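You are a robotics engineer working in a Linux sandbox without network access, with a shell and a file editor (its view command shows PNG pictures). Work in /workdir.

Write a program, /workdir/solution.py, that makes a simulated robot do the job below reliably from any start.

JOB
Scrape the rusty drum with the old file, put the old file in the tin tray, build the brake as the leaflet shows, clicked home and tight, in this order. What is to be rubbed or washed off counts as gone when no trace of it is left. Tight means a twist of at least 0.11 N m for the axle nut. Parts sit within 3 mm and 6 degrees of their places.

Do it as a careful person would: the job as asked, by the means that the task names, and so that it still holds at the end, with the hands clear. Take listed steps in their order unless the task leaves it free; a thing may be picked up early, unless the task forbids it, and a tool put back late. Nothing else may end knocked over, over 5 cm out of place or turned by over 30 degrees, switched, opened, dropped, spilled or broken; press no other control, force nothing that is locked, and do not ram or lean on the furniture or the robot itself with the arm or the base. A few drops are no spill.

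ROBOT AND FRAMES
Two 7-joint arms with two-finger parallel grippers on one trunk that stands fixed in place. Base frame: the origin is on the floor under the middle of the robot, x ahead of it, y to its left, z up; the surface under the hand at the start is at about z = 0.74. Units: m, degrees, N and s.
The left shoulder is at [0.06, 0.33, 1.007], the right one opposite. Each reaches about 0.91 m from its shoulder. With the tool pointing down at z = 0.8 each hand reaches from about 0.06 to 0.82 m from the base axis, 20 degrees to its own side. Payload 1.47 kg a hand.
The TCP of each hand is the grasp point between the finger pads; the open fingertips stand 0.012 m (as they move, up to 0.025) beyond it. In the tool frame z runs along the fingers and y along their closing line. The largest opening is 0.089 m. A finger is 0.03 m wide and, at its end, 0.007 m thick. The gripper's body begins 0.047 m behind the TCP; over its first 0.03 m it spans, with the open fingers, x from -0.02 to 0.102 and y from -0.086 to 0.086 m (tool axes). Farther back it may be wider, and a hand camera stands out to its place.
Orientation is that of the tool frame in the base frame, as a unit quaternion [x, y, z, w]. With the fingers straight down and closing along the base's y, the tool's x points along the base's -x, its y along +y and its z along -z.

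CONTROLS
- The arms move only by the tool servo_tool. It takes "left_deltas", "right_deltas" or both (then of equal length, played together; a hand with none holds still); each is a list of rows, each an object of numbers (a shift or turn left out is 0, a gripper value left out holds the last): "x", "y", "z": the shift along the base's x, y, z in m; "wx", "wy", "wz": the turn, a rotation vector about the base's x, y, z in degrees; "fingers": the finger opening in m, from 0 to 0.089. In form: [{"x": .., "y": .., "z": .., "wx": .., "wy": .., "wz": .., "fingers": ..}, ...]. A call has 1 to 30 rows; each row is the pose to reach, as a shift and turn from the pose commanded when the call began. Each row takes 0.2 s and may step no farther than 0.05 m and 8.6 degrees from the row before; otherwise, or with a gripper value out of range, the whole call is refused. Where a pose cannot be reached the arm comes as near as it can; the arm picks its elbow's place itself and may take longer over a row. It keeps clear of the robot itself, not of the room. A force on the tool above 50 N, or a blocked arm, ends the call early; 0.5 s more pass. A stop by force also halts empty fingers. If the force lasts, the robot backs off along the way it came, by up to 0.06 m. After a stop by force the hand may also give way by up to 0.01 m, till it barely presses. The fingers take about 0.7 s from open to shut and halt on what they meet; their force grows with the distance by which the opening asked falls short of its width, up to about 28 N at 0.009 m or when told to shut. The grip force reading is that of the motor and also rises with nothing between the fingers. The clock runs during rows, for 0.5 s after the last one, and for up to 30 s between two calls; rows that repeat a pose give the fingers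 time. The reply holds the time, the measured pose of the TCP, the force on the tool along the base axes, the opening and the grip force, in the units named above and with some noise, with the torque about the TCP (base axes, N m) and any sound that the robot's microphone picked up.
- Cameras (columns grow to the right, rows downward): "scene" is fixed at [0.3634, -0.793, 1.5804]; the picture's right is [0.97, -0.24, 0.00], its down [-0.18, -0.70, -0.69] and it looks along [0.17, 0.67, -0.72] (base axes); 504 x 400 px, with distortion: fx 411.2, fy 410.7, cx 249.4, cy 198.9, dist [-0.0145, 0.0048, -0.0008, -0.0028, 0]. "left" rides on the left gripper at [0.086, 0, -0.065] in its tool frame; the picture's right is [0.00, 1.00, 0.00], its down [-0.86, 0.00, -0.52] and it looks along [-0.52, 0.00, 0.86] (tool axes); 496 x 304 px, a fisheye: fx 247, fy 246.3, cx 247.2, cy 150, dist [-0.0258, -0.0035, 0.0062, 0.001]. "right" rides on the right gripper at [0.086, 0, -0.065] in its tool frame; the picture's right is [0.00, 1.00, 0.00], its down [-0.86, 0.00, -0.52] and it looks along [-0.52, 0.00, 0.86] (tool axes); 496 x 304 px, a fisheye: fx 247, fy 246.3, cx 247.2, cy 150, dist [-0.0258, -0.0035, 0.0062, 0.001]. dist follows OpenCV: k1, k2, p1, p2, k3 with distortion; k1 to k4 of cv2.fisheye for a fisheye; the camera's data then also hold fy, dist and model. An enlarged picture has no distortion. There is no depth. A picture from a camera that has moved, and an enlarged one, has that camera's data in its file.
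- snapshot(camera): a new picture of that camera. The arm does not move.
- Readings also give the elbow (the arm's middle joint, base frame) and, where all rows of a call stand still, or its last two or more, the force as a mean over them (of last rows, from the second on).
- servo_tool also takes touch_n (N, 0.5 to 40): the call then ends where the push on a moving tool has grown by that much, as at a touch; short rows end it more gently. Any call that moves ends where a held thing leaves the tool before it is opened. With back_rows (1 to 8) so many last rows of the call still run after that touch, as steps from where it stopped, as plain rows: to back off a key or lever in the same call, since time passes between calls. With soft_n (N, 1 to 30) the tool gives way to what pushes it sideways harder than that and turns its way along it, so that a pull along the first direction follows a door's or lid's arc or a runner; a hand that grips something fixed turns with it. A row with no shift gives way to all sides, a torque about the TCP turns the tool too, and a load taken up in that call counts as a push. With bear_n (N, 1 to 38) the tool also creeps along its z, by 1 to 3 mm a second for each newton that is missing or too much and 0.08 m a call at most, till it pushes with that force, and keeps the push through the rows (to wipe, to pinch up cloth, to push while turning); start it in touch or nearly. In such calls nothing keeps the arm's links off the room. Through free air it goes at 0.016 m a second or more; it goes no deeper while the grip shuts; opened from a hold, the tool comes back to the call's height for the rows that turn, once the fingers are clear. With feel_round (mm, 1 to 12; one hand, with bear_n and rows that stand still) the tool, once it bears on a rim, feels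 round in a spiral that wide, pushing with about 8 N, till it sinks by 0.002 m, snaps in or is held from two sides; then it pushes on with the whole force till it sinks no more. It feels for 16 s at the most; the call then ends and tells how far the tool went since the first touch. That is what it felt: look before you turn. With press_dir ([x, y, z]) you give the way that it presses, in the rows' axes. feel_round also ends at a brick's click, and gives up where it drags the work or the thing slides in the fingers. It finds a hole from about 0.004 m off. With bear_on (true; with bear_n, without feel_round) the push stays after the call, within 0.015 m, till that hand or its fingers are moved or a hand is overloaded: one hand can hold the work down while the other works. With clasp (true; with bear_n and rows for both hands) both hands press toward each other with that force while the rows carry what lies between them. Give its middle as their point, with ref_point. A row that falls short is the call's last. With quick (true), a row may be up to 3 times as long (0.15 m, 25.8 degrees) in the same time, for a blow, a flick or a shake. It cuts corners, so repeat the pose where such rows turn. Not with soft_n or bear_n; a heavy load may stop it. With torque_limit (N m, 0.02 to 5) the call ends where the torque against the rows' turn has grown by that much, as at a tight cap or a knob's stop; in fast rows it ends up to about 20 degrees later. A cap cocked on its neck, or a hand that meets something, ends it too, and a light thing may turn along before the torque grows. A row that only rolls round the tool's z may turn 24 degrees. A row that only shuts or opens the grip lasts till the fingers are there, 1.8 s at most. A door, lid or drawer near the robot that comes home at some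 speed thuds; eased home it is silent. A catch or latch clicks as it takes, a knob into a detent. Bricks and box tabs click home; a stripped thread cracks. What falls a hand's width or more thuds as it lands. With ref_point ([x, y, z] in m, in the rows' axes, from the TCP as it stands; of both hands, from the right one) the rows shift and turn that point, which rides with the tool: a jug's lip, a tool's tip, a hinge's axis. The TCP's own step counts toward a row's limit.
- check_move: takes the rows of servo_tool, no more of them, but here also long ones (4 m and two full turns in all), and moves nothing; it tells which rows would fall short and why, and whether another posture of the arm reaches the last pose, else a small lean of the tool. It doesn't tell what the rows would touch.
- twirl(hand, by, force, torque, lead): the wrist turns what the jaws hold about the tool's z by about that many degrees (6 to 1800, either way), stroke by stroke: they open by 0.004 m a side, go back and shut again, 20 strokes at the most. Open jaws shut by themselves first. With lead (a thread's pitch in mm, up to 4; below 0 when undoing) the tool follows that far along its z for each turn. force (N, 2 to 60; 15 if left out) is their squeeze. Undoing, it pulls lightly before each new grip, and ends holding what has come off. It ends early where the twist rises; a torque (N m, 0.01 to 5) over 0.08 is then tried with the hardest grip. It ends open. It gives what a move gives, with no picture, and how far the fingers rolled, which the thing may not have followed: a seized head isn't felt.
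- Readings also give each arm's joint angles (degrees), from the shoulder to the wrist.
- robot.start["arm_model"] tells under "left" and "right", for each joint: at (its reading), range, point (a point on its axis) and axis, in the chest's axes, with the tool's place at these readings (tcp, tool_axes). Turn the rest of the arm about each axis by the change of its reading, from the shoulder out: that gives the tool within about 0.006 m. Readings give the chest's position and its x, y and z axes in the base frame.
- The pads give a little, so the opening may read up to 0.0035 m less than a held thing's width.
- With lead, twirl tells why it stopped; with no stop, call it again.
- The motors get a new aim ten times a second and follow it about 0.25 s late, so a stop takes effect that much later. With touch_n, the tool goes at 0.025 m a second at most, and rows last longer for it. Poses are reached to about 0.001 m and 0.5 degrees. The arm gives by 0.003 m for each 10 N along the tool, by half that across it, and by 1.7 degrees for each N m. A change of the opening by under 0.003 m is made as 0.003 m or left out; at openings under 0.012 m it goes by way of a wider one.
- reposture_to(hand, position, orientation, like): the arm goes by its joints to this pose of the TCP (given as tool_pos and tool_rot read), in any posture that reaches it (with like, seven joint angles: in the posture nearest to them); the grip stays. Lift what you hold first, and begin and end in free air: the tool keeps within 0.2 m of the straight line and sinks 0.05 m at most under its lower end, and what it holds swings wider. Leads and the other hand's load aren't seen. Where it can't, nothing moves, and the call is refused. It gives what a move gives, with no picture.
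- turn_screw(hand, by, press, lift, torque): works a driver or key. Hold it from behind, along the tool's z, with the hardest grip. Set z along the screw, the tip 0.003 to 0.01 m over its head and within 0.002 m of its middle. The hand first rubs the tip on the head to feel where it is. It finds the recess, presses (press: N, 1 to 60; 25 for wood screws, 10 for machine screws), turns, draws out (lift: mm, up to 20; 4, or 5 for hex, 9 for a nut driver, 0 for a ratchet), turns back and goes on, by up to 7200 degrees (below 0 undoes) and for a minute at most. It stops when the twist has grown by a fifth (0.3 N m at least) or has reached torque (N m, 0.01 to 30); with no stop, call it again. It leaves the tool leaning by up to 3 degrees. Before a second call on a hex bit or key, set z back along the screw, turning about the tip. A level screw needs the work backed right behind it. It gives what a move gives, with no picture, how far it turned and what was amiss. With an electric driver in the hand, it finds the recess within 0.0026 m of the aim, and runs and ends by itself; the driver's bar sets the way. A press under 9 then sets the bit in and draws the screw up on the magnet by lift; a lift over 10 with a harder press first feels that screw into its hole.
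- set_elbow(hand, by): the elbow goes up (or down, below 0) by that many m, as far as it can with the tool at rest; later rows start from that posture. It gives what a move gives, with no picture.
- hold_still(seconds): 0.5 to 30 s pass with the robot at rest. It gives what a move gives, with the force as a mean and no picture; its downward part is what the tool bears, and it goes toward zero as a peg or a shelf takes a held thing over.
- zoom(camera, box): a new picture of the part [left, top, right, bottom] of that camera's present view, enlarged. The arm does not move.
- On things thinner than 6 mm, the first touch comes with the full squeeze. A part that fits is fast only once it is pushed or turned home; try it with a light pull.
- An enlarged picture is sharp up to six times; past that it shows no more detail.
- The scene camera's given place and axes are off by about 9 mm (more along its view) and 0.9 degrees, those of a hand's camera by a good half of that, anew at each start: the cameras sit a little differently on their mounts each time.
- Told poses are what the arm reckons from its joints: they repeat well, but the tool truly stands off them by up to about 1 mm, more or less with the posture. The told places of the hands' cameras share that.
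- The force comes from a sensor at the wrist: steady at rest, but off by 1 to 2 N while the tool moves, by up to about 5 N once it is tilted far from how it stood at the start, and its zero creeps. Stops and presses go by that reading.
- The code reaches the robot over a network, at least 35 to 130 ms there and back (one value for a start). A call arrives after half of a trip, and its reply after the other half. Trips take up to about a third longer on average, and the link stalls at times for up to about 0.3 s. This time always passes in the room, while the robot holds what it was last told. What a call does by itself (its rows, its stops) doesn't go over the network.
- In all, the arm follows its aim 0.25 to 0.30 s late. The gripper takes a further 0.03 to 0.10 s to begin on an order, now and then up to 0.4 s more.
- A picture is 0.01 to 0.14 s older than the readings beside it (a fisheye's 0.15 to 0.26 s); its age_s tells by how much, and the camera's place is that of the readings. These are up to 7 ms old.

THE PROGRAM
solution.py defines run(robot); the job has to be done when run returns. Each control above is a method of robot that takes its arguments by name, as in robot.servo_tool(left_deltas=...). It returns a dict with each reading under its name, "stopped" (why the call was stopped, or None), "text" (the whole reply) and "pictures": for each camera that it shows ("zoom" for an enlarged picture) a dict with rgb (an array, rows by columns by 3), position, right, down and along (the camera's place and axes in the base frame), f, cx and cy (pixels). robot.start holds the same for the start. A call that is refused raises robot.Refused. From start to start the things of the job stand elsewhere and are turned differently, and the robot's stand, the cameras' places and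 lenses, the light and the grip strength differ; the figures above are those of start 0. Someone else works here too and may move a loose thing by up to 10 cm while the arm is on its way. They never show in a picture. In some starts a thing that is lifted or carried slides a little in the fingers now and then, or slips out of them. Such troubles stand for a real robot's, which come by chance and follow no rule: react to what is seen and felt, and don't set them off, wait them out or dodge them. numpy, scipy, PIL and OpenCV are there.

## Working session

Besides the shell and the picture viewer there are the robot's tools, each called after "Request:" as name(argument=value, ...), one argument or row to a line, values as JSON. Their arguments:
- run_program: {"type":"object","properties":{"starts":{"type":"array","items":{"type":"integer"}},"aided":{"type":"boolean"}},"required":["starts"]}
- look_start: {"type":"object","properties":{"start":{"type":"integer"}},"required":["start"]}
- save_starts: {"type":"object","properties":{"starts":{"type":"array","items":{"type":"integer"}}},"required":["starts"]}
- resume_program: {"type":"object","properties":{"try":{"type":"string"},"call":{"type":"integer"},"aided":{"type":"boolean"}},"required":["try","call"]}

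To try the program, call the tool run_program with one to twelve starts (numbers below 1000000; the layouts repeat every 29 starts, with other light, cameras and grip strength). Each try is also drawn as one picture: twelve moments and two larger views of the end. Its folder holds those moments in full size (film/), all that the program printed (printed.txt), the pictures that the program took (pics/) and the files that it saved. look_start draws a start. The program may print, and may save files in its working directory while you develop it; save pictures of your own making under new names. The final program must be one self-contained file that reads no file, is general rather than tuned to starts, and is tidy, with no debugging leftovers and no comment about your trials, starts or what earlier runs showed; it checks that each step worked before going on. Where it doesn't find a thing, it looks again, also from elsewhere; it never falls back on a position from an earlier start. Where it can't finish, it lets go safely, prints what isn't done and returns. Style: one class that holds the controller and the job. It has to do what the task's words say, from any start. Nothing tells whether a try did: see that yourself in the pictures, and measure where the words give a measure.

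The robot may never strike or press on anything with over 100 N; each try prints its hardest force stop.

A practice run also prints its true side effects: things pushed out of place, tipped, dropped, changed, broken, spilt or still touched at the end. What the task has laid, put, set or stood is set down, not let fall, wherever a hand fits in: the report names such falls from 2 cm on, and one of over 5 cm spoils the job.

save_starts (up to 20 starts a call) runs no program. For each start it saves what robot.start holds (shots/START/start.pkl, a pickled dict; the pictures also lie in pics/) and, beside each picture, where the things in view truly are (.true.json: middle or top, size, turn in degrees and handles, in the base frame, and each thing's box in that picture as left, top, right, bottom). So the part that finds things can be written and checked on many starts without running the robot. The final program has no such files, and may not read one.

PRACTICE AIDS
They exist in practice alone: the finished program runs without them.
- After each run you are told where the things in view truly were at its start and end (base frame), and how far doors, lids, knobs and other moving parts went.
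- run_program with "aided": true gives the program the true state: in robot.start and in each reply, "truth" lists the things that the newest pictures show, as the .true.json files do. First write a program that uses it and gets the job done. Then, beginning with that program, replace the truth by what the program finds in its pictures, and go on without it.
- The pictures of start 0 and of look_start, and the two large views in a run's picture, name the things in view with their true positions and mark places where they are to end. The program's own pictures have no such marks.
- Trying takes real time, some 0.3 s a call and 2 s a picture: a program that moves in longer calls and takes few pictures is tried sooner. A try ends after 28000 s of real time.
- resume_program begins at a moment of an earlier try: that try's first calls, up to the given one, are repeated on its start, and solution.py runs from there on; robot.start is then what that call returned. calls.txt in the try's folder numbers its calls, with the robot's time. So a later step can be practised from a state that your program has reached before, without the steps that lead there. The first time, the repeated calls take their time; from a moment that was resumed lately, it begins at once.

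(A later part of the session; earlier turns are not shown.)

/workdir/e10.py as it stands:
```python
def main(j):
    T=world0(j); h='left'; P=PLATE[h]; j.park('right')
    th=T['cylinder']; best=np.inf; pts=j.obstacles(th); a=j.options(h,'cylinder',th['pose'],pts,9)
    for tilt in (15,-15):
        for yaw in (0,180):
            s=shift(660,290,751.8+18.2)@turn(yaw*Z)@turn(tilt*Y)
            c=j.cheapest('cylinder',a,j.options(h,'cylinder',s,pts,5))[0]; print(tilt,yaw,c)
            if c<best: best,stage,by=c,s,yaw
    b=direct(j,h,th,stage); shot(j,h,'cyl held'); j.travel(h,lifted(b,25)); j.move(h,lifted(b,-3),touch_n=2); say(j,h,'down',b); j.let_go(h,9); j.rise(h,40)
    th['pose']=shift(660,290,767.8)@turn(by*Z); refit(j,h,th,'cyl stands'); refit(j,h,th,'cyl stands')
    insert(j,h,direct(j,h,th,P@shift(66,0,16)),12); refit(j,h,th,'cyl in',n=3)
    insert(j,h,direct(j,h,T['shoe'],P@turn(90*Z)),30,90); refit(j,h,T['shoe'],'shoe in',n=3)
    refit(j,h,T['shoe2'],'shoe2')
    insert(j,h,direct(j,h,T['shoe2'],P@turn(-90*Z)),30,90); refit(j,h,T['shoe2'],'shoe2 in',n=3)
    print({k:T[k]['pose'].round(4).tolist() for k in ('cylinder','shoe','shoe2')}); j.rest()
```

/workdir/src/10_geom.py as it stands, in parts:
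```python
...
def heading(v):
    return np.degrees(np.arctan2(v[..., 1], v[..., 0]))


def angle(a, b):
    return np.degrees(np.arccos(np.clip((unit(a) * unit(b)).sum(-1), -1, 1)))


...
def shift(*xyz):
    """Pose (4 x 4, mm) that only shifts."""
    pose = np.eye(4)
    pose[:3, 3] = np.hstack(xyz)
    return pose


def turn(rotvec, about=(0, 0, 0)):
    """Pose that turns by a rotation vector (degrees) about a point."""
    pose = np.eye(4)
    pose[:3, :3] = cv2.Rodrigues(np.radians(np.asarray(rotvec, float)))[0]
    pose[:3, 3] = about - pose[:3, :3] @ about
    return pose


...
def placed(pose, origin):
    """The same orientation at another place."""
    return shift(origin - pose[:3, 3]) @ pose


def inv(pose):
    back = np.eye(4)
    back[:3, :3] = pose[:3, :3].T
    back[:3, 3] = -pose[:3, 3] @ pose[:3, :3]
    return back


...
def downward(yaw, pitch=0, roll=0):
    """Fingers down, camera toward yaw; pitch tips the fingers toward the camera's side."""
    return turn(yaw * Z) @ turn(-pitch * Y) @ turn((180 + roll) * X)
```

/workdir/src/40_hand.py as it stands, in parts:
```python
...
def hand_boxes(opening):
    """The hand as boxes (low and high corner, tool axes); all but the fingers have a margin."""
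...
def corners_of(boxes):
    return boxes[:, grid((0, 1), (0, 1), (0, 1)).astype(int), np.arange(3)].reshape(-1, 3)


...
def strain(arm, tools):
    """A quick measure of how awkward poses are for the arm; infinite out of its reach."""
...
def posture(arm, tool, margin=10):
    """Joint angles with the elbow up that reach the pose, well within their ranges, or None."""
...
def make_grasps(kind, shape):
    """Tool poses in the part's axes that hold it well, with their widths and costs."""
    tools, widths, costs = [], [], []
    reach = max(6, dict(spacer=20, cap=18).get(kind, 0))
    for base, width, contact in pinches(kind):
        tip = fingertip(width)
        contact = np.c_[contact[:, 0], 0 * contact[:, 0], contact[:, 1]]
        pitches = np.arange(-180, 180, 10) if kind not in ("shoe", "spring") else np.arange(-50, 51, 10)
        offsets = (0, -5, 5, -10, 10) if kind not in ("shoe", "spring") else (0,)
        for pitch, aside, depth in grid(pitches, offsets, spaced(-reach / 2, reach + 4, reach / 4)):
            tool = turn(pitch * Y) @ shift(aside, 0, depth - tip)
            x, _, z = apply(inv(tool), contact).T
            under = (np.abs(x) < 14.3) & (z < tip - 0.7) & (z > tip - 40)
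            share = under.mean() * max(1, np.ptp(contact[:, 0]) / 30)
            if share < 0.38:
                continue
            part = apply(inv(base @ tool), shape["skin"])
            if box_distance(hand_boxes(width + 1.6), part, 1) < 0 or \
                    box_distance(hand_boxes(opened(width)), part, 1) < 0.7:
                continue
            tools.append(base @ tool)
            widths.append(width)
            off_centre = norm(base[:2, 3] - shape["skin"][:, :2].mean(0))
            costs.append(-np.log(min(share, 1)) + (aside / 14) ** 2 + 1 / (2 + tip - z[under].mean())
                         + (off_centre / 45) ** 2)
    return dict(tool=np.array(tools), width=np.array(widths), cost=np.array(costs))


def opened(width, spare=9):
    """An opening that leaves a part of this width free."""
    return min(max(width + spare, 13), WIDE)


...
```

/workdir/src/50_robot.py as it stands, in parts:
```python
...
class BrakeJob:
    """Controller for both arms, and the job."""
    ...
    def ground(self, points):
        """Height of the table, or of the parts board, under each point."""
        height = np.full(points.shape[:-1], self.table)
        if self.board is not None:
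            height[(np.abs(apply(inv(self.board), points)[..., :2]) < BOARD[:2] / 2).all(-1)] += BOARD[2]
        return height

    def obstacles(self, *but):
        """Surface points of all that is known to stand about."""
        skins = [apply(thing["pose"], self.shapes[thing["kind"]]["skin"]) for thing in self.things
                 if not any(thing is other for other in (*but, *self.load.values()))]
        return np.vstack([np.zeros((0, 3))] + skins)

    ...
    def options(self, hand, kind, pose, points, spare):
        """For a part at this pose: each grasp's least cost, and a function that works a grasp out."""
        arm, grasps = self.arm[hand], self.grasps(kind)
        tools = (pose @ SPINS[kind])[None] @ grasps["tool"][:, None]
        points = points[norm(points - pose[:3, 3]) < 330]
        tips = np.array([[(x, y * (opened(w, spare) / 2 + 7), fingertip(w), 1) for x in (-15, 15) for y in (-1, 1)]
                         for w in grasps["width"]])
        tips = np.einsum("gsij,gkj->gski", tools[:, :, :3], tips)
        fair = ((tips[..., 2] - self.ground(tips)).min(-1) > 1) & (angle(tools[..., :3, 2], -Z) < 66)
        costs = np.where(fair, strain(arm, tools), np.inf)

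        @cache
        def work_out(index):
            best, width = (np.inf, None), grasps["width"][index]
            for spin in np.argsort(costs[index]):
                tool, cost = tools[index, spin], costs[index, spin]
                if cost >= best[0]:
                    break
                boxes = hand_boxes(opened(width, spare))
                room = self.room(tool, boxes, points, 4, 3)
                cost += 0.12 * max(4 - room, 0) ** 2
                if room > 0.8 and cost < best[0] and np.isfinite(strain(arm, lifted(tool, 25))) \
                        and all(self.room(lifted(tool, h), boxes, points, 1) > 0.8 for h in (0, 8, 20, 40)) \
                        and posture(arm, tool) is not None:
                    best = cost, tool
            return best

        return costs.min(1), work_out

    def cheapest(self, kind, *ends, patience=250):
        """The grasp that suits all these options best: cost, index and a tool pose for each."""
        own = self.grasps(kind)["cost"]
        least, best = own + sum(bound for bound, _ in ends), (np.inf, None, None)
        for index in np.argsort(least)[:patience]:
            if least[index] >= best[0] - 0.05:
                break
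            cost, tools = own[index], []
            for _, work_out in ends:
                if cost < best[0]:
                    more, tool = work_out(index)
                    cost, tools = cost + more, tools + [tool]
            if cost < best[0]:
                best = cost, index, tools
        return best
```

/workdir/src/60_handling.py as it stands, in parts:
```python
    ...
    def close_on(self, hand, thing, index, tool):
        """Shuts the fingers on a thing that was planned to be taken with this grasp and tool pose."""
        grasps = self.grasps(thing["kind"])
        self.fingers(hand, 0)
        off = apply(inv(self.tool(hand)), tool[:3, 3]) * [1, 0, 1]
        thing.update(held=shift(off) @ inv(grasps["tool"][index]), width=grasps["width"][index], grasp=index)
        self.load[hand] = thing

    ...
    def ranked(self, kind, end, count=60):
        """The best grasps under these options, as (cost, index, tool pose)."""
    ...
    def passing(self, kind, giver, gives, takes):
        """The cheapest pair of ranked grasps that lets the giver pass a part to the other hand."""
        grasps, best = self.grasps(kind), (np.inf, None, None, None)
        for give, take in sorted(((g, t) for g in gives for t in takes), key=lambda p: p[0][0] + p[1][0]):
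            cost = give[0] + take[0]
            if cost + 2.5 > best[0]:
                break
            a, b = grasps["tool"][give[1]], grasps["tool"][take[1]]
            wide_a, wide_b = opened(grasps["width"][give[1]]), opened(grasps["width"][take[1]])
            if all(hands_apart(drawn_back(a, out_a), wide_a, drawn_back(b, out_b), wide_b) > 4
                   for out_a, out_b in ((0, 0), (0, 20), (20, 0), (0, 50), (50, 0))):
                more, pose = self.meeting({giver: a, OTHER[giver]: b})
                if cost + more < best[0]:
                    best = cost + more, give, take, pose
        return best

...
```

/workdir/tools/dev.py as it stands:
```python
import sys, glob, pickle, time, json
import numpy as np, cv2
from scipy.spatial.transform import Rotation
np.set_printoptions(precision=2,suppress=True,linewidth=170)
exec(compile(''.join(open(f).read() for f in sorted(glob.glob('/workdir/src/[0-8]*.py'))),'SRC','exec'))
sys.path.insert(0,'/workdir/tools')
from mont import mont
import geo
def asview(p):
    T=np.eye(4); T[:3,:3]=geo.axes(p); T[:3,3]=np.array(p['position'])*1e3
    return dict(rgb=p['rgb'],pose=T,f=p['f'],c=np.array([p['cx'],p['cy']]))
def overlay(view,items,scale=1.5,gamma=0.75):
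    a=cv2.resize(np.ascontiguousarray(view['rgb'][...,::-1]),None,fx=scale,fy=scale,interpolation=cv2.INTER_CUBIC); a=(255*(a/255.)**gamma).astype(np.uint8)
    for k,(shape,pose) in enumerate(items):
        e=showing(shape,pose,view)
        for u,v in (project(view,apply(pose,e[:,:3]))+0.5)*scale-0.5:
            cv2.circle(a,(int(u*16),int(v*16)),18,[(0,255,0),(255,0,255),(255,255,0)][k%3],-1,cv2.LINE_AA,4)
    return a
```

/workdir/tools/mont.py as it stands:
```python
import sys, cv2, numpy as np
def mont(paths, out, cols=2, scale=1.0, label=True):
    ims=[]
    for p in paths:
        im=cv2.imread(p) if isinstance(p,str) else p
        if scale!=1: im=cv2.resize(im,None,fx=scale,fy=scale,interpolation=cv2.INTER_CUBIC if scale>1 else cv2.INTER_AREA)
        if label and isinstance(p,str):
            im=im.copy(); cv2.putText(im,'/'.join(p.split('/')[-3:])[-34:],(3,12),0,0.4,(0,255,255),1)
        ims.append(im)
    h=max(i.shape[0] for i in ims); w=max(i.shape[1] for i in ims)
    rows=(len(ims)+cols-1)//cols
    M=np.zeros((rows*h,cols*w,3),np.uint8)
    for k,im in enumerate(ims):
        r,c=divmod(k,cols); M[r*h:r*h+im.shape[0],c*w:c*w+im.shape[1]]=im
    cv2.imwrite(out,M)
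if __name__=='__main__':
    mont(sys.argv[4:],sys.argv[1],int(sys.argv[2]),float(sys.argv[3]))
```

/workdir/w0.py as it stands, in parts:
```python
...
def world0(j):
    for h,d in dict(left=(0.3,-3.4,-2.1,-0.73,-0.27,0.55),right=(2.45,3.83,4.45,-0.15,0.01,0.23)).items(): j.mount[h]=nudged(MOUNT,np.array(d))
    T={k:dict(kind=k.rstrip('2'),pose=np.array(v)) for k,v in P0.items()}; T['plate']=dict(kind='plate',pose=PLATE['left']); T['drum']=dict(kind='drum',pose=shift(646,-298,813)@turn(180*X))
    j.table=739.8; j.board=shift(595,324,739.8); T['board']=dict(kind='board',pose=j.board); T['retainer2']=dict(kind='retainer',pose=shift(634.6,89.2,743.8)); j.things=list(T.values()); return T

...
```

```bash
cd /workdir && cat > m15.py <<'EOF'
exec(open('tools/dev.py').read()); exec(open('w0.py').read())
class R: start=pickle.load(open('shots/0/start.pkl','rb'))
j=BrakeJob(R); T=world0(j); h='left'; th=T['cylinder']; pts=j.obstacles(th)
g=j.grasps('cylinder'); print(len(g['cost']))
a=j.options(h,'cylinder',th['pose'],pts,9)
def pitch(i): z=g['tool'][i][:3,2]; return round(np.degrees(np.arctan2(z[0],-z[2])))
for c,i,t in j.ranked('cylinder',a,300)[::6]: print(round(c,2),pitch(i),g['tool'][i][:3,3], g['tool'][i][:3,0],round(heading(t[:3,0])))
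for xy in ((660,290),):
  for tilt in (20,-20):
    for yaw in (0,180):
        s=shift(*xy,770.2)@turn(yaw*Z)@turn(tilt*Y)
        b=j.options(h,'cylinder',s,pts,5)
        print(xy,tilt,yaw,sorted({(pitch(i)) for c,i,t in j.ranked('cylinder',b,300)}))
arm=j.arm[h]
for lean in range(0,70,5):
    for yaw in (0,180):
        t=placed(downward(yaw+15,lean if yaw==0 else -lean),(382,226,760)); print(lean,yaw,strain(arm,t),posture(arm,t,0))
EOF
python3 m15.py
```

```text
1260
0.12 -90 [13.4156  0.      0.    ] [ 0. -0. -1.] -15
0.25 -100 [17.4793 -0.     -3.0821] [-0.1736 -0.     -0.9848] -15
0.33 -100 [15.5025  0.      2.3436] [-0.1736 -0.     -0.9848] -15
0.43 -100 [18.9018 -0.     -3.3329] [-0.1736 -0.     -0.9848] -15
0.59 -110 [18.3886 -0.     -1.372 ] [-0.342  -0.     -0.9397] -15
0.71 -100 [16.3708  0.      7.2677] [-0.1736 -0.     -0.9848] -15
0.77 -90 [20.6378 -0.     -5.    ] [ 0. -0. -1.] -15
0.93 -100 [19.456  -0.     -8.5078] [-0.1736 -0.     -0.9848] -15
0.97 -80 [16.925  -0.     -2.0928] [ 0.1736 -0.     -0.9848] -15
1.14 -110 [21.1033 -0.     -2.3601] [-0.342  -0.     -0.9397] -15
1.2 -80 [18.9018  0.      3.3329] [ 0.1736 -0.     -0.9848] -15
1.31 -100 [ 18.5878  -0.     -13.4318] [-0.1736 -0.     -0.9848] -15
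1.57 -80 [21.1925 -0.     -1.3403] [ 0.1736 -0.     -0.9848] -15
2.42 -80 [18.5878  0.     13.4318] [ 0.1736 -0.     -0.9848] -15
3.03 -70 [18.0359  0.      6.5645] [ 0.342  -0.     -0.9397] -15
(660, 290) 20 0 [0, 10, 20, 30, 40, 50, 60, 70]
(660, 290) 20 180 [-40, -30, -20, -10, 0, 10, 20, 30]
(660, 290) -20 0 [-40, -30, -20, -10, 0, 10, 20, 30]
(660, 290) -20 180 [0, 10, 20, 30, 40, 50, 60, 70]
0 0 0.0849366363173497 [ 17.8975   2.5217  -0.0018 156.0224  -0.0106  21.4636  32.9193]
0 180 0.6438652593538928 [  17.9057    2.5124   -0.0012  156.0348   -0.0107   21.4606 -147.0719]
5 0 0.3562439552947455 [ 18.2874   1.3467  -0.6171 159.3165 -10.1935  15.3641  42.4222]
5 180 0.8836055143384547 [  18.2911    1.3393   -0.6128  159.3281  -10.1988   15.3604 -137.5645]
10 0 0.7954154770128554 [ 16.337    0.9075  -0.9378 161.388  -29.2091  10.3582  58.8431]
10 180 1.2892724882492137 [  16.3326    0.9026   -0.9278  161.3976  -29.2256   10.355  -121.1347]
15 0 1.357539861983113 [ 12.3017   1.3698  -0.1752 160.822  -57.1688   8.0794  83.2502]
15 180 1.8162132541496432 [ 12.2947   1.3677  -0.163  160.8281 -57.1949   8.0788 -96.7186]
20 0 1.9907952215097542 [  7.6582   1.9602   4.0605 158.8547 -82.5993   9.063  107.7873]
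20 180 2.412976501850274 [  7.6513   1.9599   4.0761 158.8595 -82.6221   9.0658 -72.1816]
25 0 2.641437445651257 [  6.5141   1.9798   7.5659 157.9459 -99.6958  12.2811 126.5744]
25 180 3.0263045575207865 [  6.5172   1.981    7.5741 157.9512 -99.7111  12.2864 -53.3992]
30 0 3.2614006724959435 [   9.5548    1.6529    8.0257  158.3833 -110.1984   16.9032  139.8965]
30 180 3.608723029063309 [   9.563     1.656     8.0303  158.3888 -110.2074   16.9107  -40.0818]
35 0 3.8167016138821577 [  14.4328    1.4193    7.057   159.6429 -116.3762   22.5616  149.3646]
35 180 4.126916642065841 [  14.4429    1.4248    7.0606  159.6479 -116.3807   22.5709  -30.6169]
40 0 4.292641387628521 [  19.6586    1.6291    5.9492  161.2263 -119.7697   28.9956  156.3866]
40 180 4.5668862624556 [  19.6694    1.6375    5.9526  161.2302 -119.7711   29.0062  -23.5967]
45 0 inf None
45 180 inf None
50 0 inf None
50 180 inf None
55 0 inf None
55 180 inf None
60 0 5.478651800005869 None
60 180 5.6326860683109015 [  41.9221   10.7678    1.6955  165.0544 -119.1541   58.167    -4.3946]
65 0 5.591128837334338 None
65 180 5.7232378535473405 [  48.6134   15.3416   -0.3416  164.5963 -116.6995   64.894    -0.0145]
```

```bash
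cd /workdir && python3 - <<'EOF'
import re
s=open('src/50_robot.py').read()
a=s.index("        tips = np.array([[(x, y * (opened(w, spare)"); b=s.index("        costs = np.where(fair")
s=s[:a]+'''        boxes = hand_boxes(opened(grasps["width"], spare))
        corners = corners_of(boxes).T
        tips = (tools[..., :3, :3] @ corners[:, :8] + tools[..., :3, 3:]).swapaxes(-1, -2)
        fair = ((tips[..., 2] - self.ground(tips)).min(-1) > 1) & (angle(tools[..., :3, 2], -Z) < 66)
        fair &= (tools[..., 2, :3] @ corners).min(-1) + tools[..., 2, 3] > self.table + 1
'''+s[b:]
s=s.replace('''            best, width = (np.inf, None), grasps["width"][index]
''','''            best = np.inf, None
''').replace('''                boxes = hand_boxes(opened(width, spare))
                room =''','''                room =''').replace("patience=250","patience=600")
open('src/50_robot.py','w').write(s)
s=open('src/40_hand.py').read()
s=s.replace("    tools, widths, costs = [], [], []\n","    tools, costs = [], []\n").replace("            widths.append(width)\n","").replace("width=np.array(widths)","width=width").replace("with their widths and costs","with their costs, and its width in the fingers")
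open('src/40_hand.py','w').write(s)
s=open('src/60_handling.py').read()
s=s.replace('width=grasps["width"][index]','width=grasps["width"]').replace('["width"][index]','["width"]').replace('''            wide_a, wide_b = opened(grasps["width"][give[1]]), opened(grasps["width"][take[1]])
''','').replace("wide_a","wide").replace("wide_b","wide").replace('''        grasps, best = self.grasps(kind), (np.inf, None, None, None)
''','''        grasps, best = self.grasps(kind), (np.inf, None, None, None)
        wide = opened(grasps["width"])
''')
open('src/60_handling.py','w').write(s)
EOF
sed -i 's/for tilt in (15,-15)/for tilt in (20,-20)/; s/751.8+18.2/751.8+18.5/' e10.py
cat w0.py e10.py > /tmp/s.py && tools/build.sh /tmp/s.py && time python3 tools/sim.py
```

```text
1008 solution.py
20 0 inf
20 180 inf
-20 0 inf
-20 180 infTraceback (most recent call last):
  File "/workdir/solution.py", line 960, in run
    try: main(j)
         ~~~~^^^
  File "/workdir/solution.py", line 1002, in main
    b=direct(j,h,th,stage); shot(j,h,'cyl held'); j.travel(h,lifted(b,25)); j.move(h,lifted(b,-3),touch_n=2); say(j,h,'down',b); j.let_go(h,9); j.rise(h,40)
                    ^^^^^
UnboundLocalError: cannot access local variable 'stage' where it is not associated with a value

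real	0m2.151s
user	0m2.321s
sys	0m0.032s
```

```bash
cd /workdir && cat > m15.py <<'EOF'
exec(open('tools/dev.py').read()); exec(open('w0.py').read())
class R: start=pickle.load(open('shots/0/start.pkl','rb'))
j=BrakeJob(R); T=world0(j); h='left'; th=T['cylinder']; pts=j.obstacles(th)
g=j.grasps('cylinder'); print(len(g['cost']))
a=j.options(h,'cylinder',th['pose'],pts,9)
def pitch(i): z=g['tool'][i][:3,2]; return round(np.degrees(np.arctan2(z[0],-z[2])))
print(sorted({pitch(i) for i in np.flatnonzero(np.isfinite(a[0]))}))
print(sorted({pitch(i) for i in np.flatnonzero(np.isfinite(a[0])) if a[1](i)[1] is not None}))
for xy in ((660,290),(450,130)):
  for tilt in (20,-20):
    for yaw in (0,180):
        s=shift(*xy,770.2)@turn(yaw*Z)@turn(tilt*Y)
        b=j.options(h,'cylinder',s,pts,5)
        print(xy,tilt,yaw,sorted({pitch(i) for i in np.flatnonzero(np.isfinite(b[0]))}),sorted({pitch(i) for i in np.flatnonzero(np.isfinite(b[0])) if b[1](i)[1] is not None}))
EOF
python3 m15.py
```

```text
1260
[-120, -110, -100, -90, -80, -70, 70, 80, 90, 100, 110, 120, 130, 140, 150]
[-110, -100, -90, -80, -70, 70]
(660, 290) 20 0 [-70, -60, -50, -40, -30, -20, -10, 0, 10, 20, 30, 40, 50, 60, 70, 80] [0, 10, 20, 30, 40, 50, 60, 70]
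(660, 290) 20 180 [-40, -30, -20, -10, 0, 10, 20, 30, 40] [-40, -30, -20, -10, 0, 10, 20, 30]
(660, 290) -20 0 [-40, -30, -20, -10, 0, 10, 20, 30, 40] [-40, -30, -20, -10, 0, 10, 20, 30]
(660, 290) -20 180 [-70, -60, -50, -40, -30, -20, -10, 0, 10, 20, 30, 40, 50, 60, 70, 80] [0, 10, 20, 30, 40, 50, 60, 70]
(450, 130) 20 0 [-70, -60, -50, -40, -30, -20, -10, 0, 10, 20, 30, 40, 50, 60, 70, 80] [-70, -60, -50, -40, -30, -20, -10, 0, 10, 20, 30, 40, 50, 60, 70]
(450, 130) 20 180 [-70, -60, -50, -40, -30, -20, -10, 0, 10, 20, 30, 40, 50, 60, 70, 80] [-50, -40, -30, -20, -10, 0, 10, 20, 30, 40, 50, 60, 70, 80]
(450, 130) -20 0 [-70, -60, -50, -40, -30, -20, -10, 0, 10, 20, 30, 40, 50, 60, 70, 80] [-50, -40, -30, -20, -10, 0, 10, 20, 30, 40, 50, 60, 70, 80]
(450, 130) -20 180 [-70, -60, -50, -40, -30, -20, -10, 0, 10, 20, 30, 40, 50, 60, 70, 80] [-70, -60, -50, -40, -30, -20, -10, 0, 10, 20, 30, 40, 50, 60, 70]
```

```bash
cd /workdir && cat >> m15.py <<'EOF'
s=shift(660,290,770.2)@turn(20*Y); b=j.options(h,'cylinder',s,pts,5)
for i in range(len(g['cost'])):
    if pitch(i) in(70,) and np.isfinite(a[0][i]+b[0][i]): print(i,inv(g['tool'][i])[:3,3],round(g['cost'][i],2),a[0][i].round(2),b[0][i].round(2),a[1](i)[0],b[1](i)[0])
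least=g['cost']+a[0]+b[0]; print(np.isfinite(least).sum())
EOF
python3 m15.py | tail -40
```

```text
1260
[-120, -110, -100, -90, -80, -70, 70, 80, 90, 100, 110, 120, 130, 140, 150]
[-110, -100, -90, -80, -70, 70]
(660, 290) 20 0 [-70, -60, -50, -40, -30, -20, -10, 0, 10, 20, 30, 40, 50, 60, 70, 80] [0, 10, 20, 30, 40, 50, 60, 70]
(660, 290) 20 180 [-40, -30, -20, -10, 0, 10, 20, 30, 40] [-40, -30, -20, -10, 0, 10, 20, 30]
(660, 290) -20 0 [-40, -30, -20, -10, 0, 10, 20, 30, 40] [-40, -30, -20, -10, 0, 10, 20, 30]
(660, 290) -20 180 [-70, -60, -50, -40, -30, -20, -10, 0, 10, 20, 30, 40, 50, 60, 70, 80] [0, 10, 20, 30, 40, 50, 60, 70]
(450, 130) 20 0 [-70, -60, -50, -40, -30, -20, -10, 0, 10, 20, 30, 40, 50, 60, 70, 80] [-70, -60, -50, -40, -30, -20, -10, 0, 10, 20, 30, 40, 50, 60, 70]
(450, 130) 20 180 [-70, -60, -50, -40, -30, -20, -10, 0, 10, 20, 30, 40, 50, 60, 70, 80] [-50, -40, -30, -20, -10, 0, 10, 20, 30, 40, 50, 60, 70, 80]
(450, 130) -20 0 [-70, -60, -50, -40, -30, -20, -10, 0, 10, 20, 30, 40, 50, 60, 70, 80] [-50, -40, -30, -20, -10, 0, 10, 20, 30, 40, 50, 60, 70, 80]
(450, 130) -20 180 [-70, -60, -50, -40, -30, -20, -10, 0, 10, 20, 30, 40, 50, 60, 70, 80] [-70, -60, -50, -40, -30, -20, -10, 0, 10, 20, 30, 40, 50, 60, 70]
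875 [-0.     -0.     20.6378] 0.72 3.88 1.56 inf inf
876 [-0.      0.     19.1934] 0.34 3.84 1.56 inf inf
877 [-0.      0.     17.7489] 0.16 3.81 1.56 inf inf
878 [ 0.      0.     16.3045] 0.13 3.77 1.56 inf inf
882 [ 5.      0.     20.6378] 0.84 3.65 1.56 inf inf
883 [ 5.     -0.     19.1934] 0.47 3.61 1.56 inf inf
889 [-5.      0.     20.6378] 0.84 4.12 1.56 inf inf
890 [-5.     -0.     19.1934] 0.47 4.08 1.56 inf inf
891 [-5.      0.     17.7489] 0.29 4.04 1.56 inf inf
903 [-10.      -0.      20.6378] 1.23 4.36 1.56 inf 2.223635058043725
904 [-10.       0.      19.1934] 0.85 4.33 1.56 inf inf
28
```

```bash
cd /workdir && cat tools/truth.py; python3 -c "
import json; print(json.dumps(json.load(open('shots/3/pics/000_scene.true.json')))[:2500])"
```

```text
import json,sys
def truth(s):
    out=[]
    for c in ('scene','left','right'):
        for t in json.load(open(f'/workdir/shots/{s}/pics/000_{c}.true.json'))['things']:
            k=t.get('centre',t.get('top'))
            if not any(o['name']==t['name'] and o.get('centre',o.get('top'))==k for o in out): out.append(t)
    return sorted(out,key=lambda t:t['name'])
if __name__=='__main__':
    import collections
    by=collections.defaultdict(list)
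    for s in range(20):
        for t in truth(s): by[t['name']].append((s,t))
    for n,l in by.items():
        if n=='tray': continue
        print('==',n,{tuple(t['size']) for s,t in l})
        print('; '.join('%d:%.2f,%.2f,%.3f y%d t%d'%(s,*t['centre'],t['yaw'],t['tilt']) for s,t in l))
{"time_s": 0.0, "things": [{"name": "old file", "centre": [0.419, -0.082, 0.752], "size": [0.25, 0.024, 0.024], "yaw": -91.0, "tilt": 0, "foot_top_z": [0.74, 0.764], "box": [275, 170, 293, 225]}, {"name": "rusty drum", "centre": [0.641, -0.351, 0.776], "size": [0.195, 0.195, 0.073], "yaw": -70.0, "tilt": 0, "foot_top_z": [0.74, 0.813], "box": [219, 111, 268, 150]}, {"name": "tray", "top": [0.396, -0.396, 0.744], "size": [0.294, 0.084], "yaw": -86.0}, {"name": "new brake shoe", "centre": [0.53, 0.115, 0.755], "size": [0.061, 0.15, 0.03], "yaw": 101.0, "tilt": 0, "foot_top_z": [0.74, 0.77], "box": [219, 226, 264, 245]}, {"name": "hold-down spring", "centre": [0.699, 0.461, 0.747], "size": [0.014, 0.013, 0.014], "yaw": 116.0, "tilt": 0, "foot_top_z": [0.74, 0.754], "box": [147, 325, 153, 331]}, {"name": "wheel bearing", "centre": [0.545, 0.471, 0.746], "size": [0.04, 0.04, 0.012], "yaw": 101.0, "tilt": 0, "foot_top_z": [0.74, 0.752], "box": [194, 337, 210, 354]}, {"name": "new brake shoe", "centre": [0.711, 0.093, 0.755], "size": [0.061, 0.15, 0.03], "yaw": 90.0, "tilt": 0, "foot_top_z": [0.74, 0.77], "box": [171, 208, 214, 229]}, {"name": "wheel bearing", "centre": [0.762, 0.014, 0.746], "size": [0.04, 0.04, 0.012], "yaw": -173.0, "tilt": 0, "foot_top_z": [0.74, 0.752], "box": [180, 194, 191, 205]}, {"name": "bearing spacer", "centre": [0.65, 0.309, 0.772], "size": [0.024, 0.024, 0.04], "yaw": -116.0, "tilt": 0, "foot_top_z": [0.752, 0.792], "box": [180, 271, 190, 284]}, {"name": "wheel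 cylinder", "centre": [0.549, 0.281, 0.763], "size": [0.054, 0.022, 0.027], "yaw": -135.0, "tilt": 86, "foot_top_z": [0.751, 0.775], "box": [213, 271, 229, 285]}, {"name": "return spring", "centre": [0.381, 0.233, 0.745], "size": [0.112, 0.01, 0.019], "yaw": 48.0, "tilt": 90, "foot_top_z": [0.74, 0.75], "box": [264, 268, 295, 291]}, {"name": "spring retainer", "centre": [0.629, 0.474, 0.744], "size": [0.016, 0.016, 0.008], "yaw": 156.0, "tilt": 0, "foot_top_z": [0.74, 0.748], "box": [169, 335, 175, 343]}, {"name": "return spring", "centre": [0.688, 0.378, 0.757], "size": [0.112, 0.01, 0.019], "yaw": -3.0, "tilt": 90, "foot_top_z": [0.752, 0.762], "box": [145, 293, 183, 308]}, {"name": "spring retainer", "centre": [0.605, 0.227, 0.756], "size": [0.016, 0.016, 0.008], "yaw": -26.0, "tilt": 0, "foot_top_z": [0.752, 0.76], "box": [206, 256, 211, 262]}, {"name": "axle nut", "centre": [0.507, 0.207, 0.746], "size": [0.026, 0.026, 0.012], "yaw": 14.0, "tilt": 0, "foot_top_z": [0.74, 
```

```bash
cd /workdir && python3 tools/truth.py
```

```text
== axle nut {(0.026, 0.026, 0.012)}
0:0.70,0.07,0.746 y26 t0; 1:0.81,0.32,0.746 y-47 t0; 2:0.58,0.32,0.758 y-44 t0; 3:0.51,0.21,0.746 y14 t0; 4:0.31,0.13,0.746 y-93 t0; 5:0.69,0.35,0.758 y180 t0; 6:0.37,0.49,0.758 y-122 t0; 7:0.65,0.54,0.752 y-100 t36; 8:0.38,0.26,0.746 y-133 t0; 9:0.66,0.44,0.758 y27 t0; 10:0.31,0.30,0.746 y-5 t0; 11:0.53,0.49,0.758 y176 t0; 12:0.26,0.39,0.746 y113 t0; 13:0.80,0.46,0.746 y104 t0; 14:0.36,0.52,0.746 y-13 t0; 15:0.59,0.36,0.758 y-174 t0; 16:0.45,-0.10,0.746 y29 t0; 17:0.37,0.40,0.758 y-109 t0; 18:0.59,0.00,0.746 y120 t0; 19:0.54,0.21,0.758 y-140 t0
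== bearing spacer {(0.024, 0.024, 0.04)}
0:0.55,0.30,0.772 y59 t0; 1:0.72,0.41,0.772 y139 t0; 2:0.48,0.35,0.772 y-134 t0; 3:0.65,0.31,0.772 y-116 t0; 4:0.71,0.35,0.760 y148 t0; 5:0.42,0.28,0.772 y-117 t0; 6:0.50,0.38,0.772 y83 t0; 7:0.55,0.16,0.760 y-89 t0; 8:0.50,0.45,0.760 y4 t0; 9:0.67,0.27,0.760 y-101 t0; 10:0.43,0.28,0.772 y80 t0; 11:0.61,0.22,0.760 y92 t0; 12:0.55,0.38,0.772 y156 t0; 13:0.66,0.20,0.760 y115 t0; 14:0.70,0.51,0.760 y-93 t0; 15:0.46,0.27,0.772 y54 t0; 16:0.63,0.41,0.760 y-56 t0; 17:0.47,0.58,0.760 y-48 t0; 18:0.72,0.39,0.760 y15 t0; 19:0.66,0.01,0.760 y64 t0
== grease cap {(0.052, 0.052, 0.036)}
0:0.54,0.20,0.764 y92 t16; 1:0.64,0.59,0.758 y-93 t0; 2:0.50,0.46,0.758 y-14 t0; 3:0.68,0.24,0.770 y-84 t0; 7:0.57,0.33,0.770 y109 t0; 9:0.84,0.39,0.764 y48 t16; 11:0.79,0.32,0.758 y87 t0; 13:0.79,0.20,0.758 y176 t0; 14:0.77,0.45,0.758 y-91 t0; 15:0.44,0.40,0.770 y126 t0; 16:0.65,0.09,0.758 y174 t0
== hold-down spring {(0.014, 0.013, 0.014)}
0:0.38,0.38,0.747 y152 t0; 1:0.41,0.52,0.747 y24 t0; 3:0.70,0.46,0.747 y116 t0; 4:0.25,0.20,0.747 y60 t0; 4:0.71,0.17,0.747 y0 t0; 5:0.79,0.37,0.747 y120 t0; 5:0.57,0.41,0.747 y118 t0; 6:0.52,0.17,0.747 y-53 t0; 6:0.41,0.13,0.747 y161 t0; 7:0.53,0.43,0.759 y177 t0; 8:0.53,0.30,0.759 y91 t0; 8:0.35,0.32,0.747 y-97 t0; 10:0.45,0.40,0.747 y-34 t0; 10:0.36,0.36,0.747 y12 t0; 11:0.77,0.54,0.747 y97 t0; 12:0.42,0.41,0.759 y55 t0; 12:0.50,0.45,0.759 y83 t0; 13:0.41,0.41,0.747 y24 t0; 14:0.36,0.42,0.747 y173 t0; 16:0.53,0.32,0.759 y170 t0; 17:0.44,0.39,0.759 y15 t0; 17:0.35,0.53,0.759 y112 t0; 18:0.67,0.29,0.759 y-67 t0; 18:0.52,0.23,0.759 y-103 t0; 19:0.51,0.14,0.747 y-90 t0; 19:0.47,-0.01,0.747 y-91 t0
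== new brake shoe {(0.061, 0.15, 0.03)}
0:0.52,0.12,0.755 y91 t0; 0:0.86,0.41,0.755 y-9 t0; 1:0.52,0.18,0.755 y82 t0; 1:0.75,0.20,0.755 y2 t0; 2:0.34,0.18,0.755 y-158 t0; 2:0.61,0.12,0.755 y-134 t0; 3:0.53,0.12,0.755 y101 t0; 3:0.71,0.09,0.755 y90 t0; 4:0.45,0.08,0.755 y111 t0; 4:0.63,0.10,0.755 y-84 t0; 5:0.40,0.12,0.755 y-146 t0; 5:0.76,0.02,0.755 y-154 t0; 6:0.40,0.22,0.755 y95 t0; 6:0.67,0.28,0.755 y158 t0; 7:0.44,0.27,0.755 y84 t0; 7:0.69,0.12,0.755 y12 t0; 8:0.57,0.12,0.755 y37 t0; 8:0.75,0.15,0.755 y62 t0; 9:0.56,0.26,0.755 y154 t0; 9:0.83,0.21,0.755 y-3 t0; 10:0.53,0.10,0.755 y87 t0; 10:0.70,0.06,0.755 y-27 t0; 11:0.43,0.22,0.755 y88 t0; 11:0.72,0.21,0.755 y50 t0; 12:0.39,0.22,0.755 y-179 t0; 12:0.66,0.08,0.755 y176 t0; 13:0.54,0.10,0.755 y-89 t0; 13:0.72,0.12,0.755 y90 t0; 14:0.47,0.17,0.755 y90 t0; 14:0.72,-0.03,0.755 y150 t0; 15:0.45,0.14,0.755 y96 t0; 15:0.67,-0.11,0.755 y168 t0; 16:0.53,0.08,0.755 y96 t0; 16:0.74,0.05,0.755 y-178 t0; 17:0.32,0.24,0.755 y115 t0; 17:0.54,0.20,0.755 y96 t0; 18:0.41,0.01,0.755 y144 t0; 18:0.65,0.07,0.755 y90 t0; 19:0.39,0.10,0.755 y-112 t0; 19:0.68,0.09,0.755 y-100 t0
== old file {(0.25, 0.024, 0.024)}
0:0.38,0.03,0.752 y93 t0; 1:0.40,0.05,0.752 y-84 t0; 2:0.32,-0.05,0.752 y90 t0; 3:0.42,-0.08,0.752 y-91 t0; 4:0.30,-0.06,0.752 y-86 t0; 5:0.41,-0.13,0.752 y-81 t0; 6:0.28,0.04,0.752 y-104 t0; 7:0.38,0.07,0.752 y-123 t0; 8:0.45,0.11,0.753 y95 t1; 9:0.45,0.07,0.752 y-98 t0; 10:0.35,0.01,0.752 y77 t0; 11:0.49,-0.00,0.752 y-81 t0; 12:0.32,0.04,0.752 y-85 t0; 13:0.44,-0.06,0.752 y-56 t0; 14:0.36,0.00,0.752 y-95 t0; 15:0.32,0.04,0.752 y90 t0; 16:0.37,0.07,0.752 y-107 t0; 17:0.36,0.05,0.752 y-114 t0; 18:0.32,0.11,0.752 y90 t0; 19:0.35,-0.10,0.752 y-108 t0
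== return spring {(0.112, 0.01, 0.019)}
0:0.62,0.37,0.757 y177 t90; 0:0.61,0.47,0.751 y124 t177; 1:0.55,0.38,0.757 y180 t90; 1:0.37,0.35,0.745 y-31 t90; 2:0.46,0.10,0.745 y-136 t90; 2:0.34,0.40,0.745 y-118 t90; 3:0.38,0.23,0.745 y48 t90; 3:0.69,0.38,0.757 y-3 t90; 4:0.46,0.33,0.757 y172 t90; 4:0.28,0.37,0.751 y-18 t177; 5:0.70,0.21,0.757 y13 t90; 5:0.75,0.28,0.757 y179 t90; 6:0.32,0.32,0.757 y-154 t98; 6:0.53,0.26,0.745 y81 t90; 7:0.35,0.39,0.749 y93 t180; 7:0.41,0.51,0.757 y110 t90; 8:0.46,0.34,0.764 y-90 t0; 8:0.81,0.31,0.745 y77 t90; 9:0.44,0.56,0.745 y-79 t90; 9:0.75,0.38,0.757 y-100 t90; 10:0.52,0.40,0.756 y-82 t132; 10:0.52,0.24,0.757 y154 t90; 11:0.54,0.41,0.757 y29 t90; 11:0.39,0.44,0.745 y105 t90; 12:0.34,0.37,0.757 y51 t90; 12:0.44,0.51,0.757 y-103 t90; 13:0.51,0.46,0.745 y-8 t90; 13:0.51,0.27,0.757 y1 t90; 14:0.38,0.24,0.745 y177 t90; 14:0.55,0.47,0.757 y179 t90; 15:0.52,0.49,0.745 y-151 t90; 15:0.57,0.10,0.745 y101 t90; 16:0.48,0.32,0.757 y-92 t90; 16:0.41,0.23,0.759 y175 t164; 17:0.30,0.43,0.745 y-98 t90; 17:0.53,0.48,0.757 y130 t90; 18:0.61,0.22,0.757 y2 t90; 18:0.34,0.28,0.745 y-85 t90; 19:0.34,0.35,0.745 y79 t90; 19:0.45,0.34,0.757 y156 t90
== rusty drum {(0.195, 0.195, 0.073)}
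0:0.65,-0.30,0.776 y-160 t0; 1:0.70,-0.16,0.776 y14 t0; 2:0.64,-0.41,0.776 y126 t0; 3:0.64,-0.35,0.776 y-70 t0; 4:0.57,-0.35,0.776 y-39 t0; 5:0.64,-0.38,0.776 y-20 t0; 6:0.55,-0.20,0.776 y130 t0; 7:0.58,-0.28,0.776 y117 t0; 8:0.60,-0.32,0.776 y99 t0; 9:0.74,-0.14,0.776 y-73 t0; 10:0.62,-0.42,0.776 y-3 t0; 11:0.66,-0.15,0.776 y-90 t0; 12:0.55,-0.20,0.776 y11 t0; 13:0.67,-0.37,0.776 y30 t0; 14:0.60,-0.29,0.776 y-144 t0; 15:0.58,-0.34,0.776 y57 t0; 16:0.67,-0.37,0.776 y30 t0; 17:0.58,-0.29,0.776 y38 t0; 18:0.57,-0.37,0.776 y8 t0; 19:0.65,-0.38,0.776 y-84 t0
== spring retainer {(0.016, 0.016, 0.008)}
0:0.82,0.18,0.744 y71 t0; 1:0.46,0.39,0.756 y99 t0; 1:0.36,0.45,0.744 y177 t0; 2:0.41,0.45,0.744 y113 t0; 2:0.74,0.10,0.744 y94 t0; 3:0.63,0.47,0.744 y156 t0; 3:0.60,0.23,0.756 y-26 t0; 4:0.36,0.28,0.756 y-34 t0; 4:0.34,0.51,0.744 y-49 t0; 5:0.37,0.26,0.744 y-23 t0; 5:0.48,0.28,0.756 y-111 t0; 6:0.31,0.42,0.747 y-68 t90; 6:0.47,0.30,0.744 y19 t180; 7:0.63,0.38,0.756 y149 t0; 7:0.33,0.24,0.744 y89 t0; 8:0.38,0.37,0.744 y55 t0; 8:0.69,0.48,0.744 y101 t0; 9:0.59,0.35,0.744 y-64 t180; 9:0.68,0.50,0.756 y110 t0; 10:0.41,0.14,0.744 y162 t0; 10:0.83,0.23,0.744 y-125 t0; 11:0.86,0.51,0.744 y96 t0; 11:0.62,0.42,0.756 y-135 t0; 12:0.48,0.22,0.744 y-145 t0; 12:0.27,0.31,0.744 y166 t0; 13:0.48,0.34,0.756 y41 t0; 13:0.39,0.26,0.744 y162 t0; 14:0.63,0.37,0.756 y127 t0; 14:0.46,0.11,0.744 y-26 t0; 15:0.77,0.43,0.744 y163 t0; 15:0.76,0.24,0.744 y57 t0; 16:0.56,0.24,0.756 y-87 t0; 16:0.38,0.27,0.744 y-105 t0; 17:0.62,0.34,0.756 y-9 t0; 17:0.25,0.48,0.744 y-161 t0; 18:0.79,-0.03,0.744 y41 t0; 18:0.55,0.42,0.744 y57 t0; 19:0.64,0.24,0.756 y175 t0; 19:0.34,0.20,0.744 y73 t0
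== tin tray {(0.3, 0.09, 0.02)}
0:0.45,-0.32,0.750 y-91 t0; 9:0.46,-0.23,0.750 y-81 t0
== wheel bearing {(0.04, 0.04, 0.012)}
0:0.72,0.14,0.746 y-75 t0; 0:0.75,0.27,0.758 y2 t0; 1:0.84,0.44,0.746 y131 t0; 1:0.57,0.44,0.758 y-156 t0; 2:0.84,0.37,0.746 y-113 t0; 2:0.47,0.24,0.758 y-169 t0; 3:0.55,0.47,0.746 y101 t0; 3:0.76,0.01,0.746 y-173 t0; 4:0.59,0.48,0.746 y87 t0; 4:0.50,0.50,0.746 y147 t0; 5:0.64,0.48,0.746 y153 t0; 5:0.64,0.34,0.758 y167 t0; 6:0.49,0.48,0.758 y73 t0; 6:0.56,0.42,0.758 y-98 t0; 7:0.56,0.50,0.758 y-9 t0; 7:0.82,0.44,0.746 y-174 t0; 8:0.73,0.38,0.758 y-112 t0; 8:0.73,0.03,0.746 y-45 t0; 9:0.43,0.46,0.746 y96 t0; 9:0.44,0.38,0.746 y74 t0; 10:0.59,0.47,0.746 y-157 t0; 10:0.61,0.33,0.758 y-87 t0; 11:0.91,0.34,0.746 y-43 t0; 11:0.66,0.60,0.746 y18 t0; 12:0.73,0.32,0.746 y92 t0; 12:0.62,0.59,0.746 y67 t0; 13:0.71,0.27,0.758 y82 t0; 13:0.78,0.37,0.752 y44 t20; 14:0.58,0.40,0.758 y-4 t0; 14:0.55,0.32,0.758 y-159 t0; 15:0.70,0.12,0.746 y128 t0; 15:0.51,0.32,0.758 y-96 t0; 16:0.90,0.32,0.746 y-166 t0; 16:0.69,0.22,0.758 y-114 t0; 17:0.67,0.60,0.746 y89 t0; 17:0.54,0.35,0.758 y-124 t0; 18:0.61,0.45,0.746 y25 t0; 18:0.53,0.11,0.746 y75 t0; 19:0.43,0.43,0.746 y-21 t0; 19:0.86,0.23,0.746 y30 t0
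== wheel cylinder {(0.054, 0.022, 0.027)}
0:0.38,0.23,0.751 y-105 t86; 1:0.69,0.30,0.753 y21 t153; 2:0.66,0.35,0.763 y2 t86; 3:0.55,0.28,0.763 y-135 t86; 4:0.70,0.24,0.751 y-87 t86; 5:0.60,0.25,0.763 y-58 t86; 6:0.73,0.48,0.751 y-45 t86; 7:0.33,0.50,0.751 y-77 t86; 8:0.64,0.31,0.763 y-48 t86; 9:0.63,0.55,0.763 y-86 t86; 10:0.61,0.26,0.763 y-101 t86; 11:0.37,0.32,0.751 y64 t86; 12:0.49,0.58,0.751 y-164 t86; 13:0.62,0.45,0.751 y-178 t86; 14:0.63,0.13,0.751 y0 t86; 15:0.29,0.24,0.751 y123 t86; 16:0.52,0.18,0.763 y-69 t86; 17:0.70,0.34,0.751 y-95 t86; 18:0.71,-0.00,0.751 y165 t86; 19:0.75,0.37,0.751 y-37 t86
```

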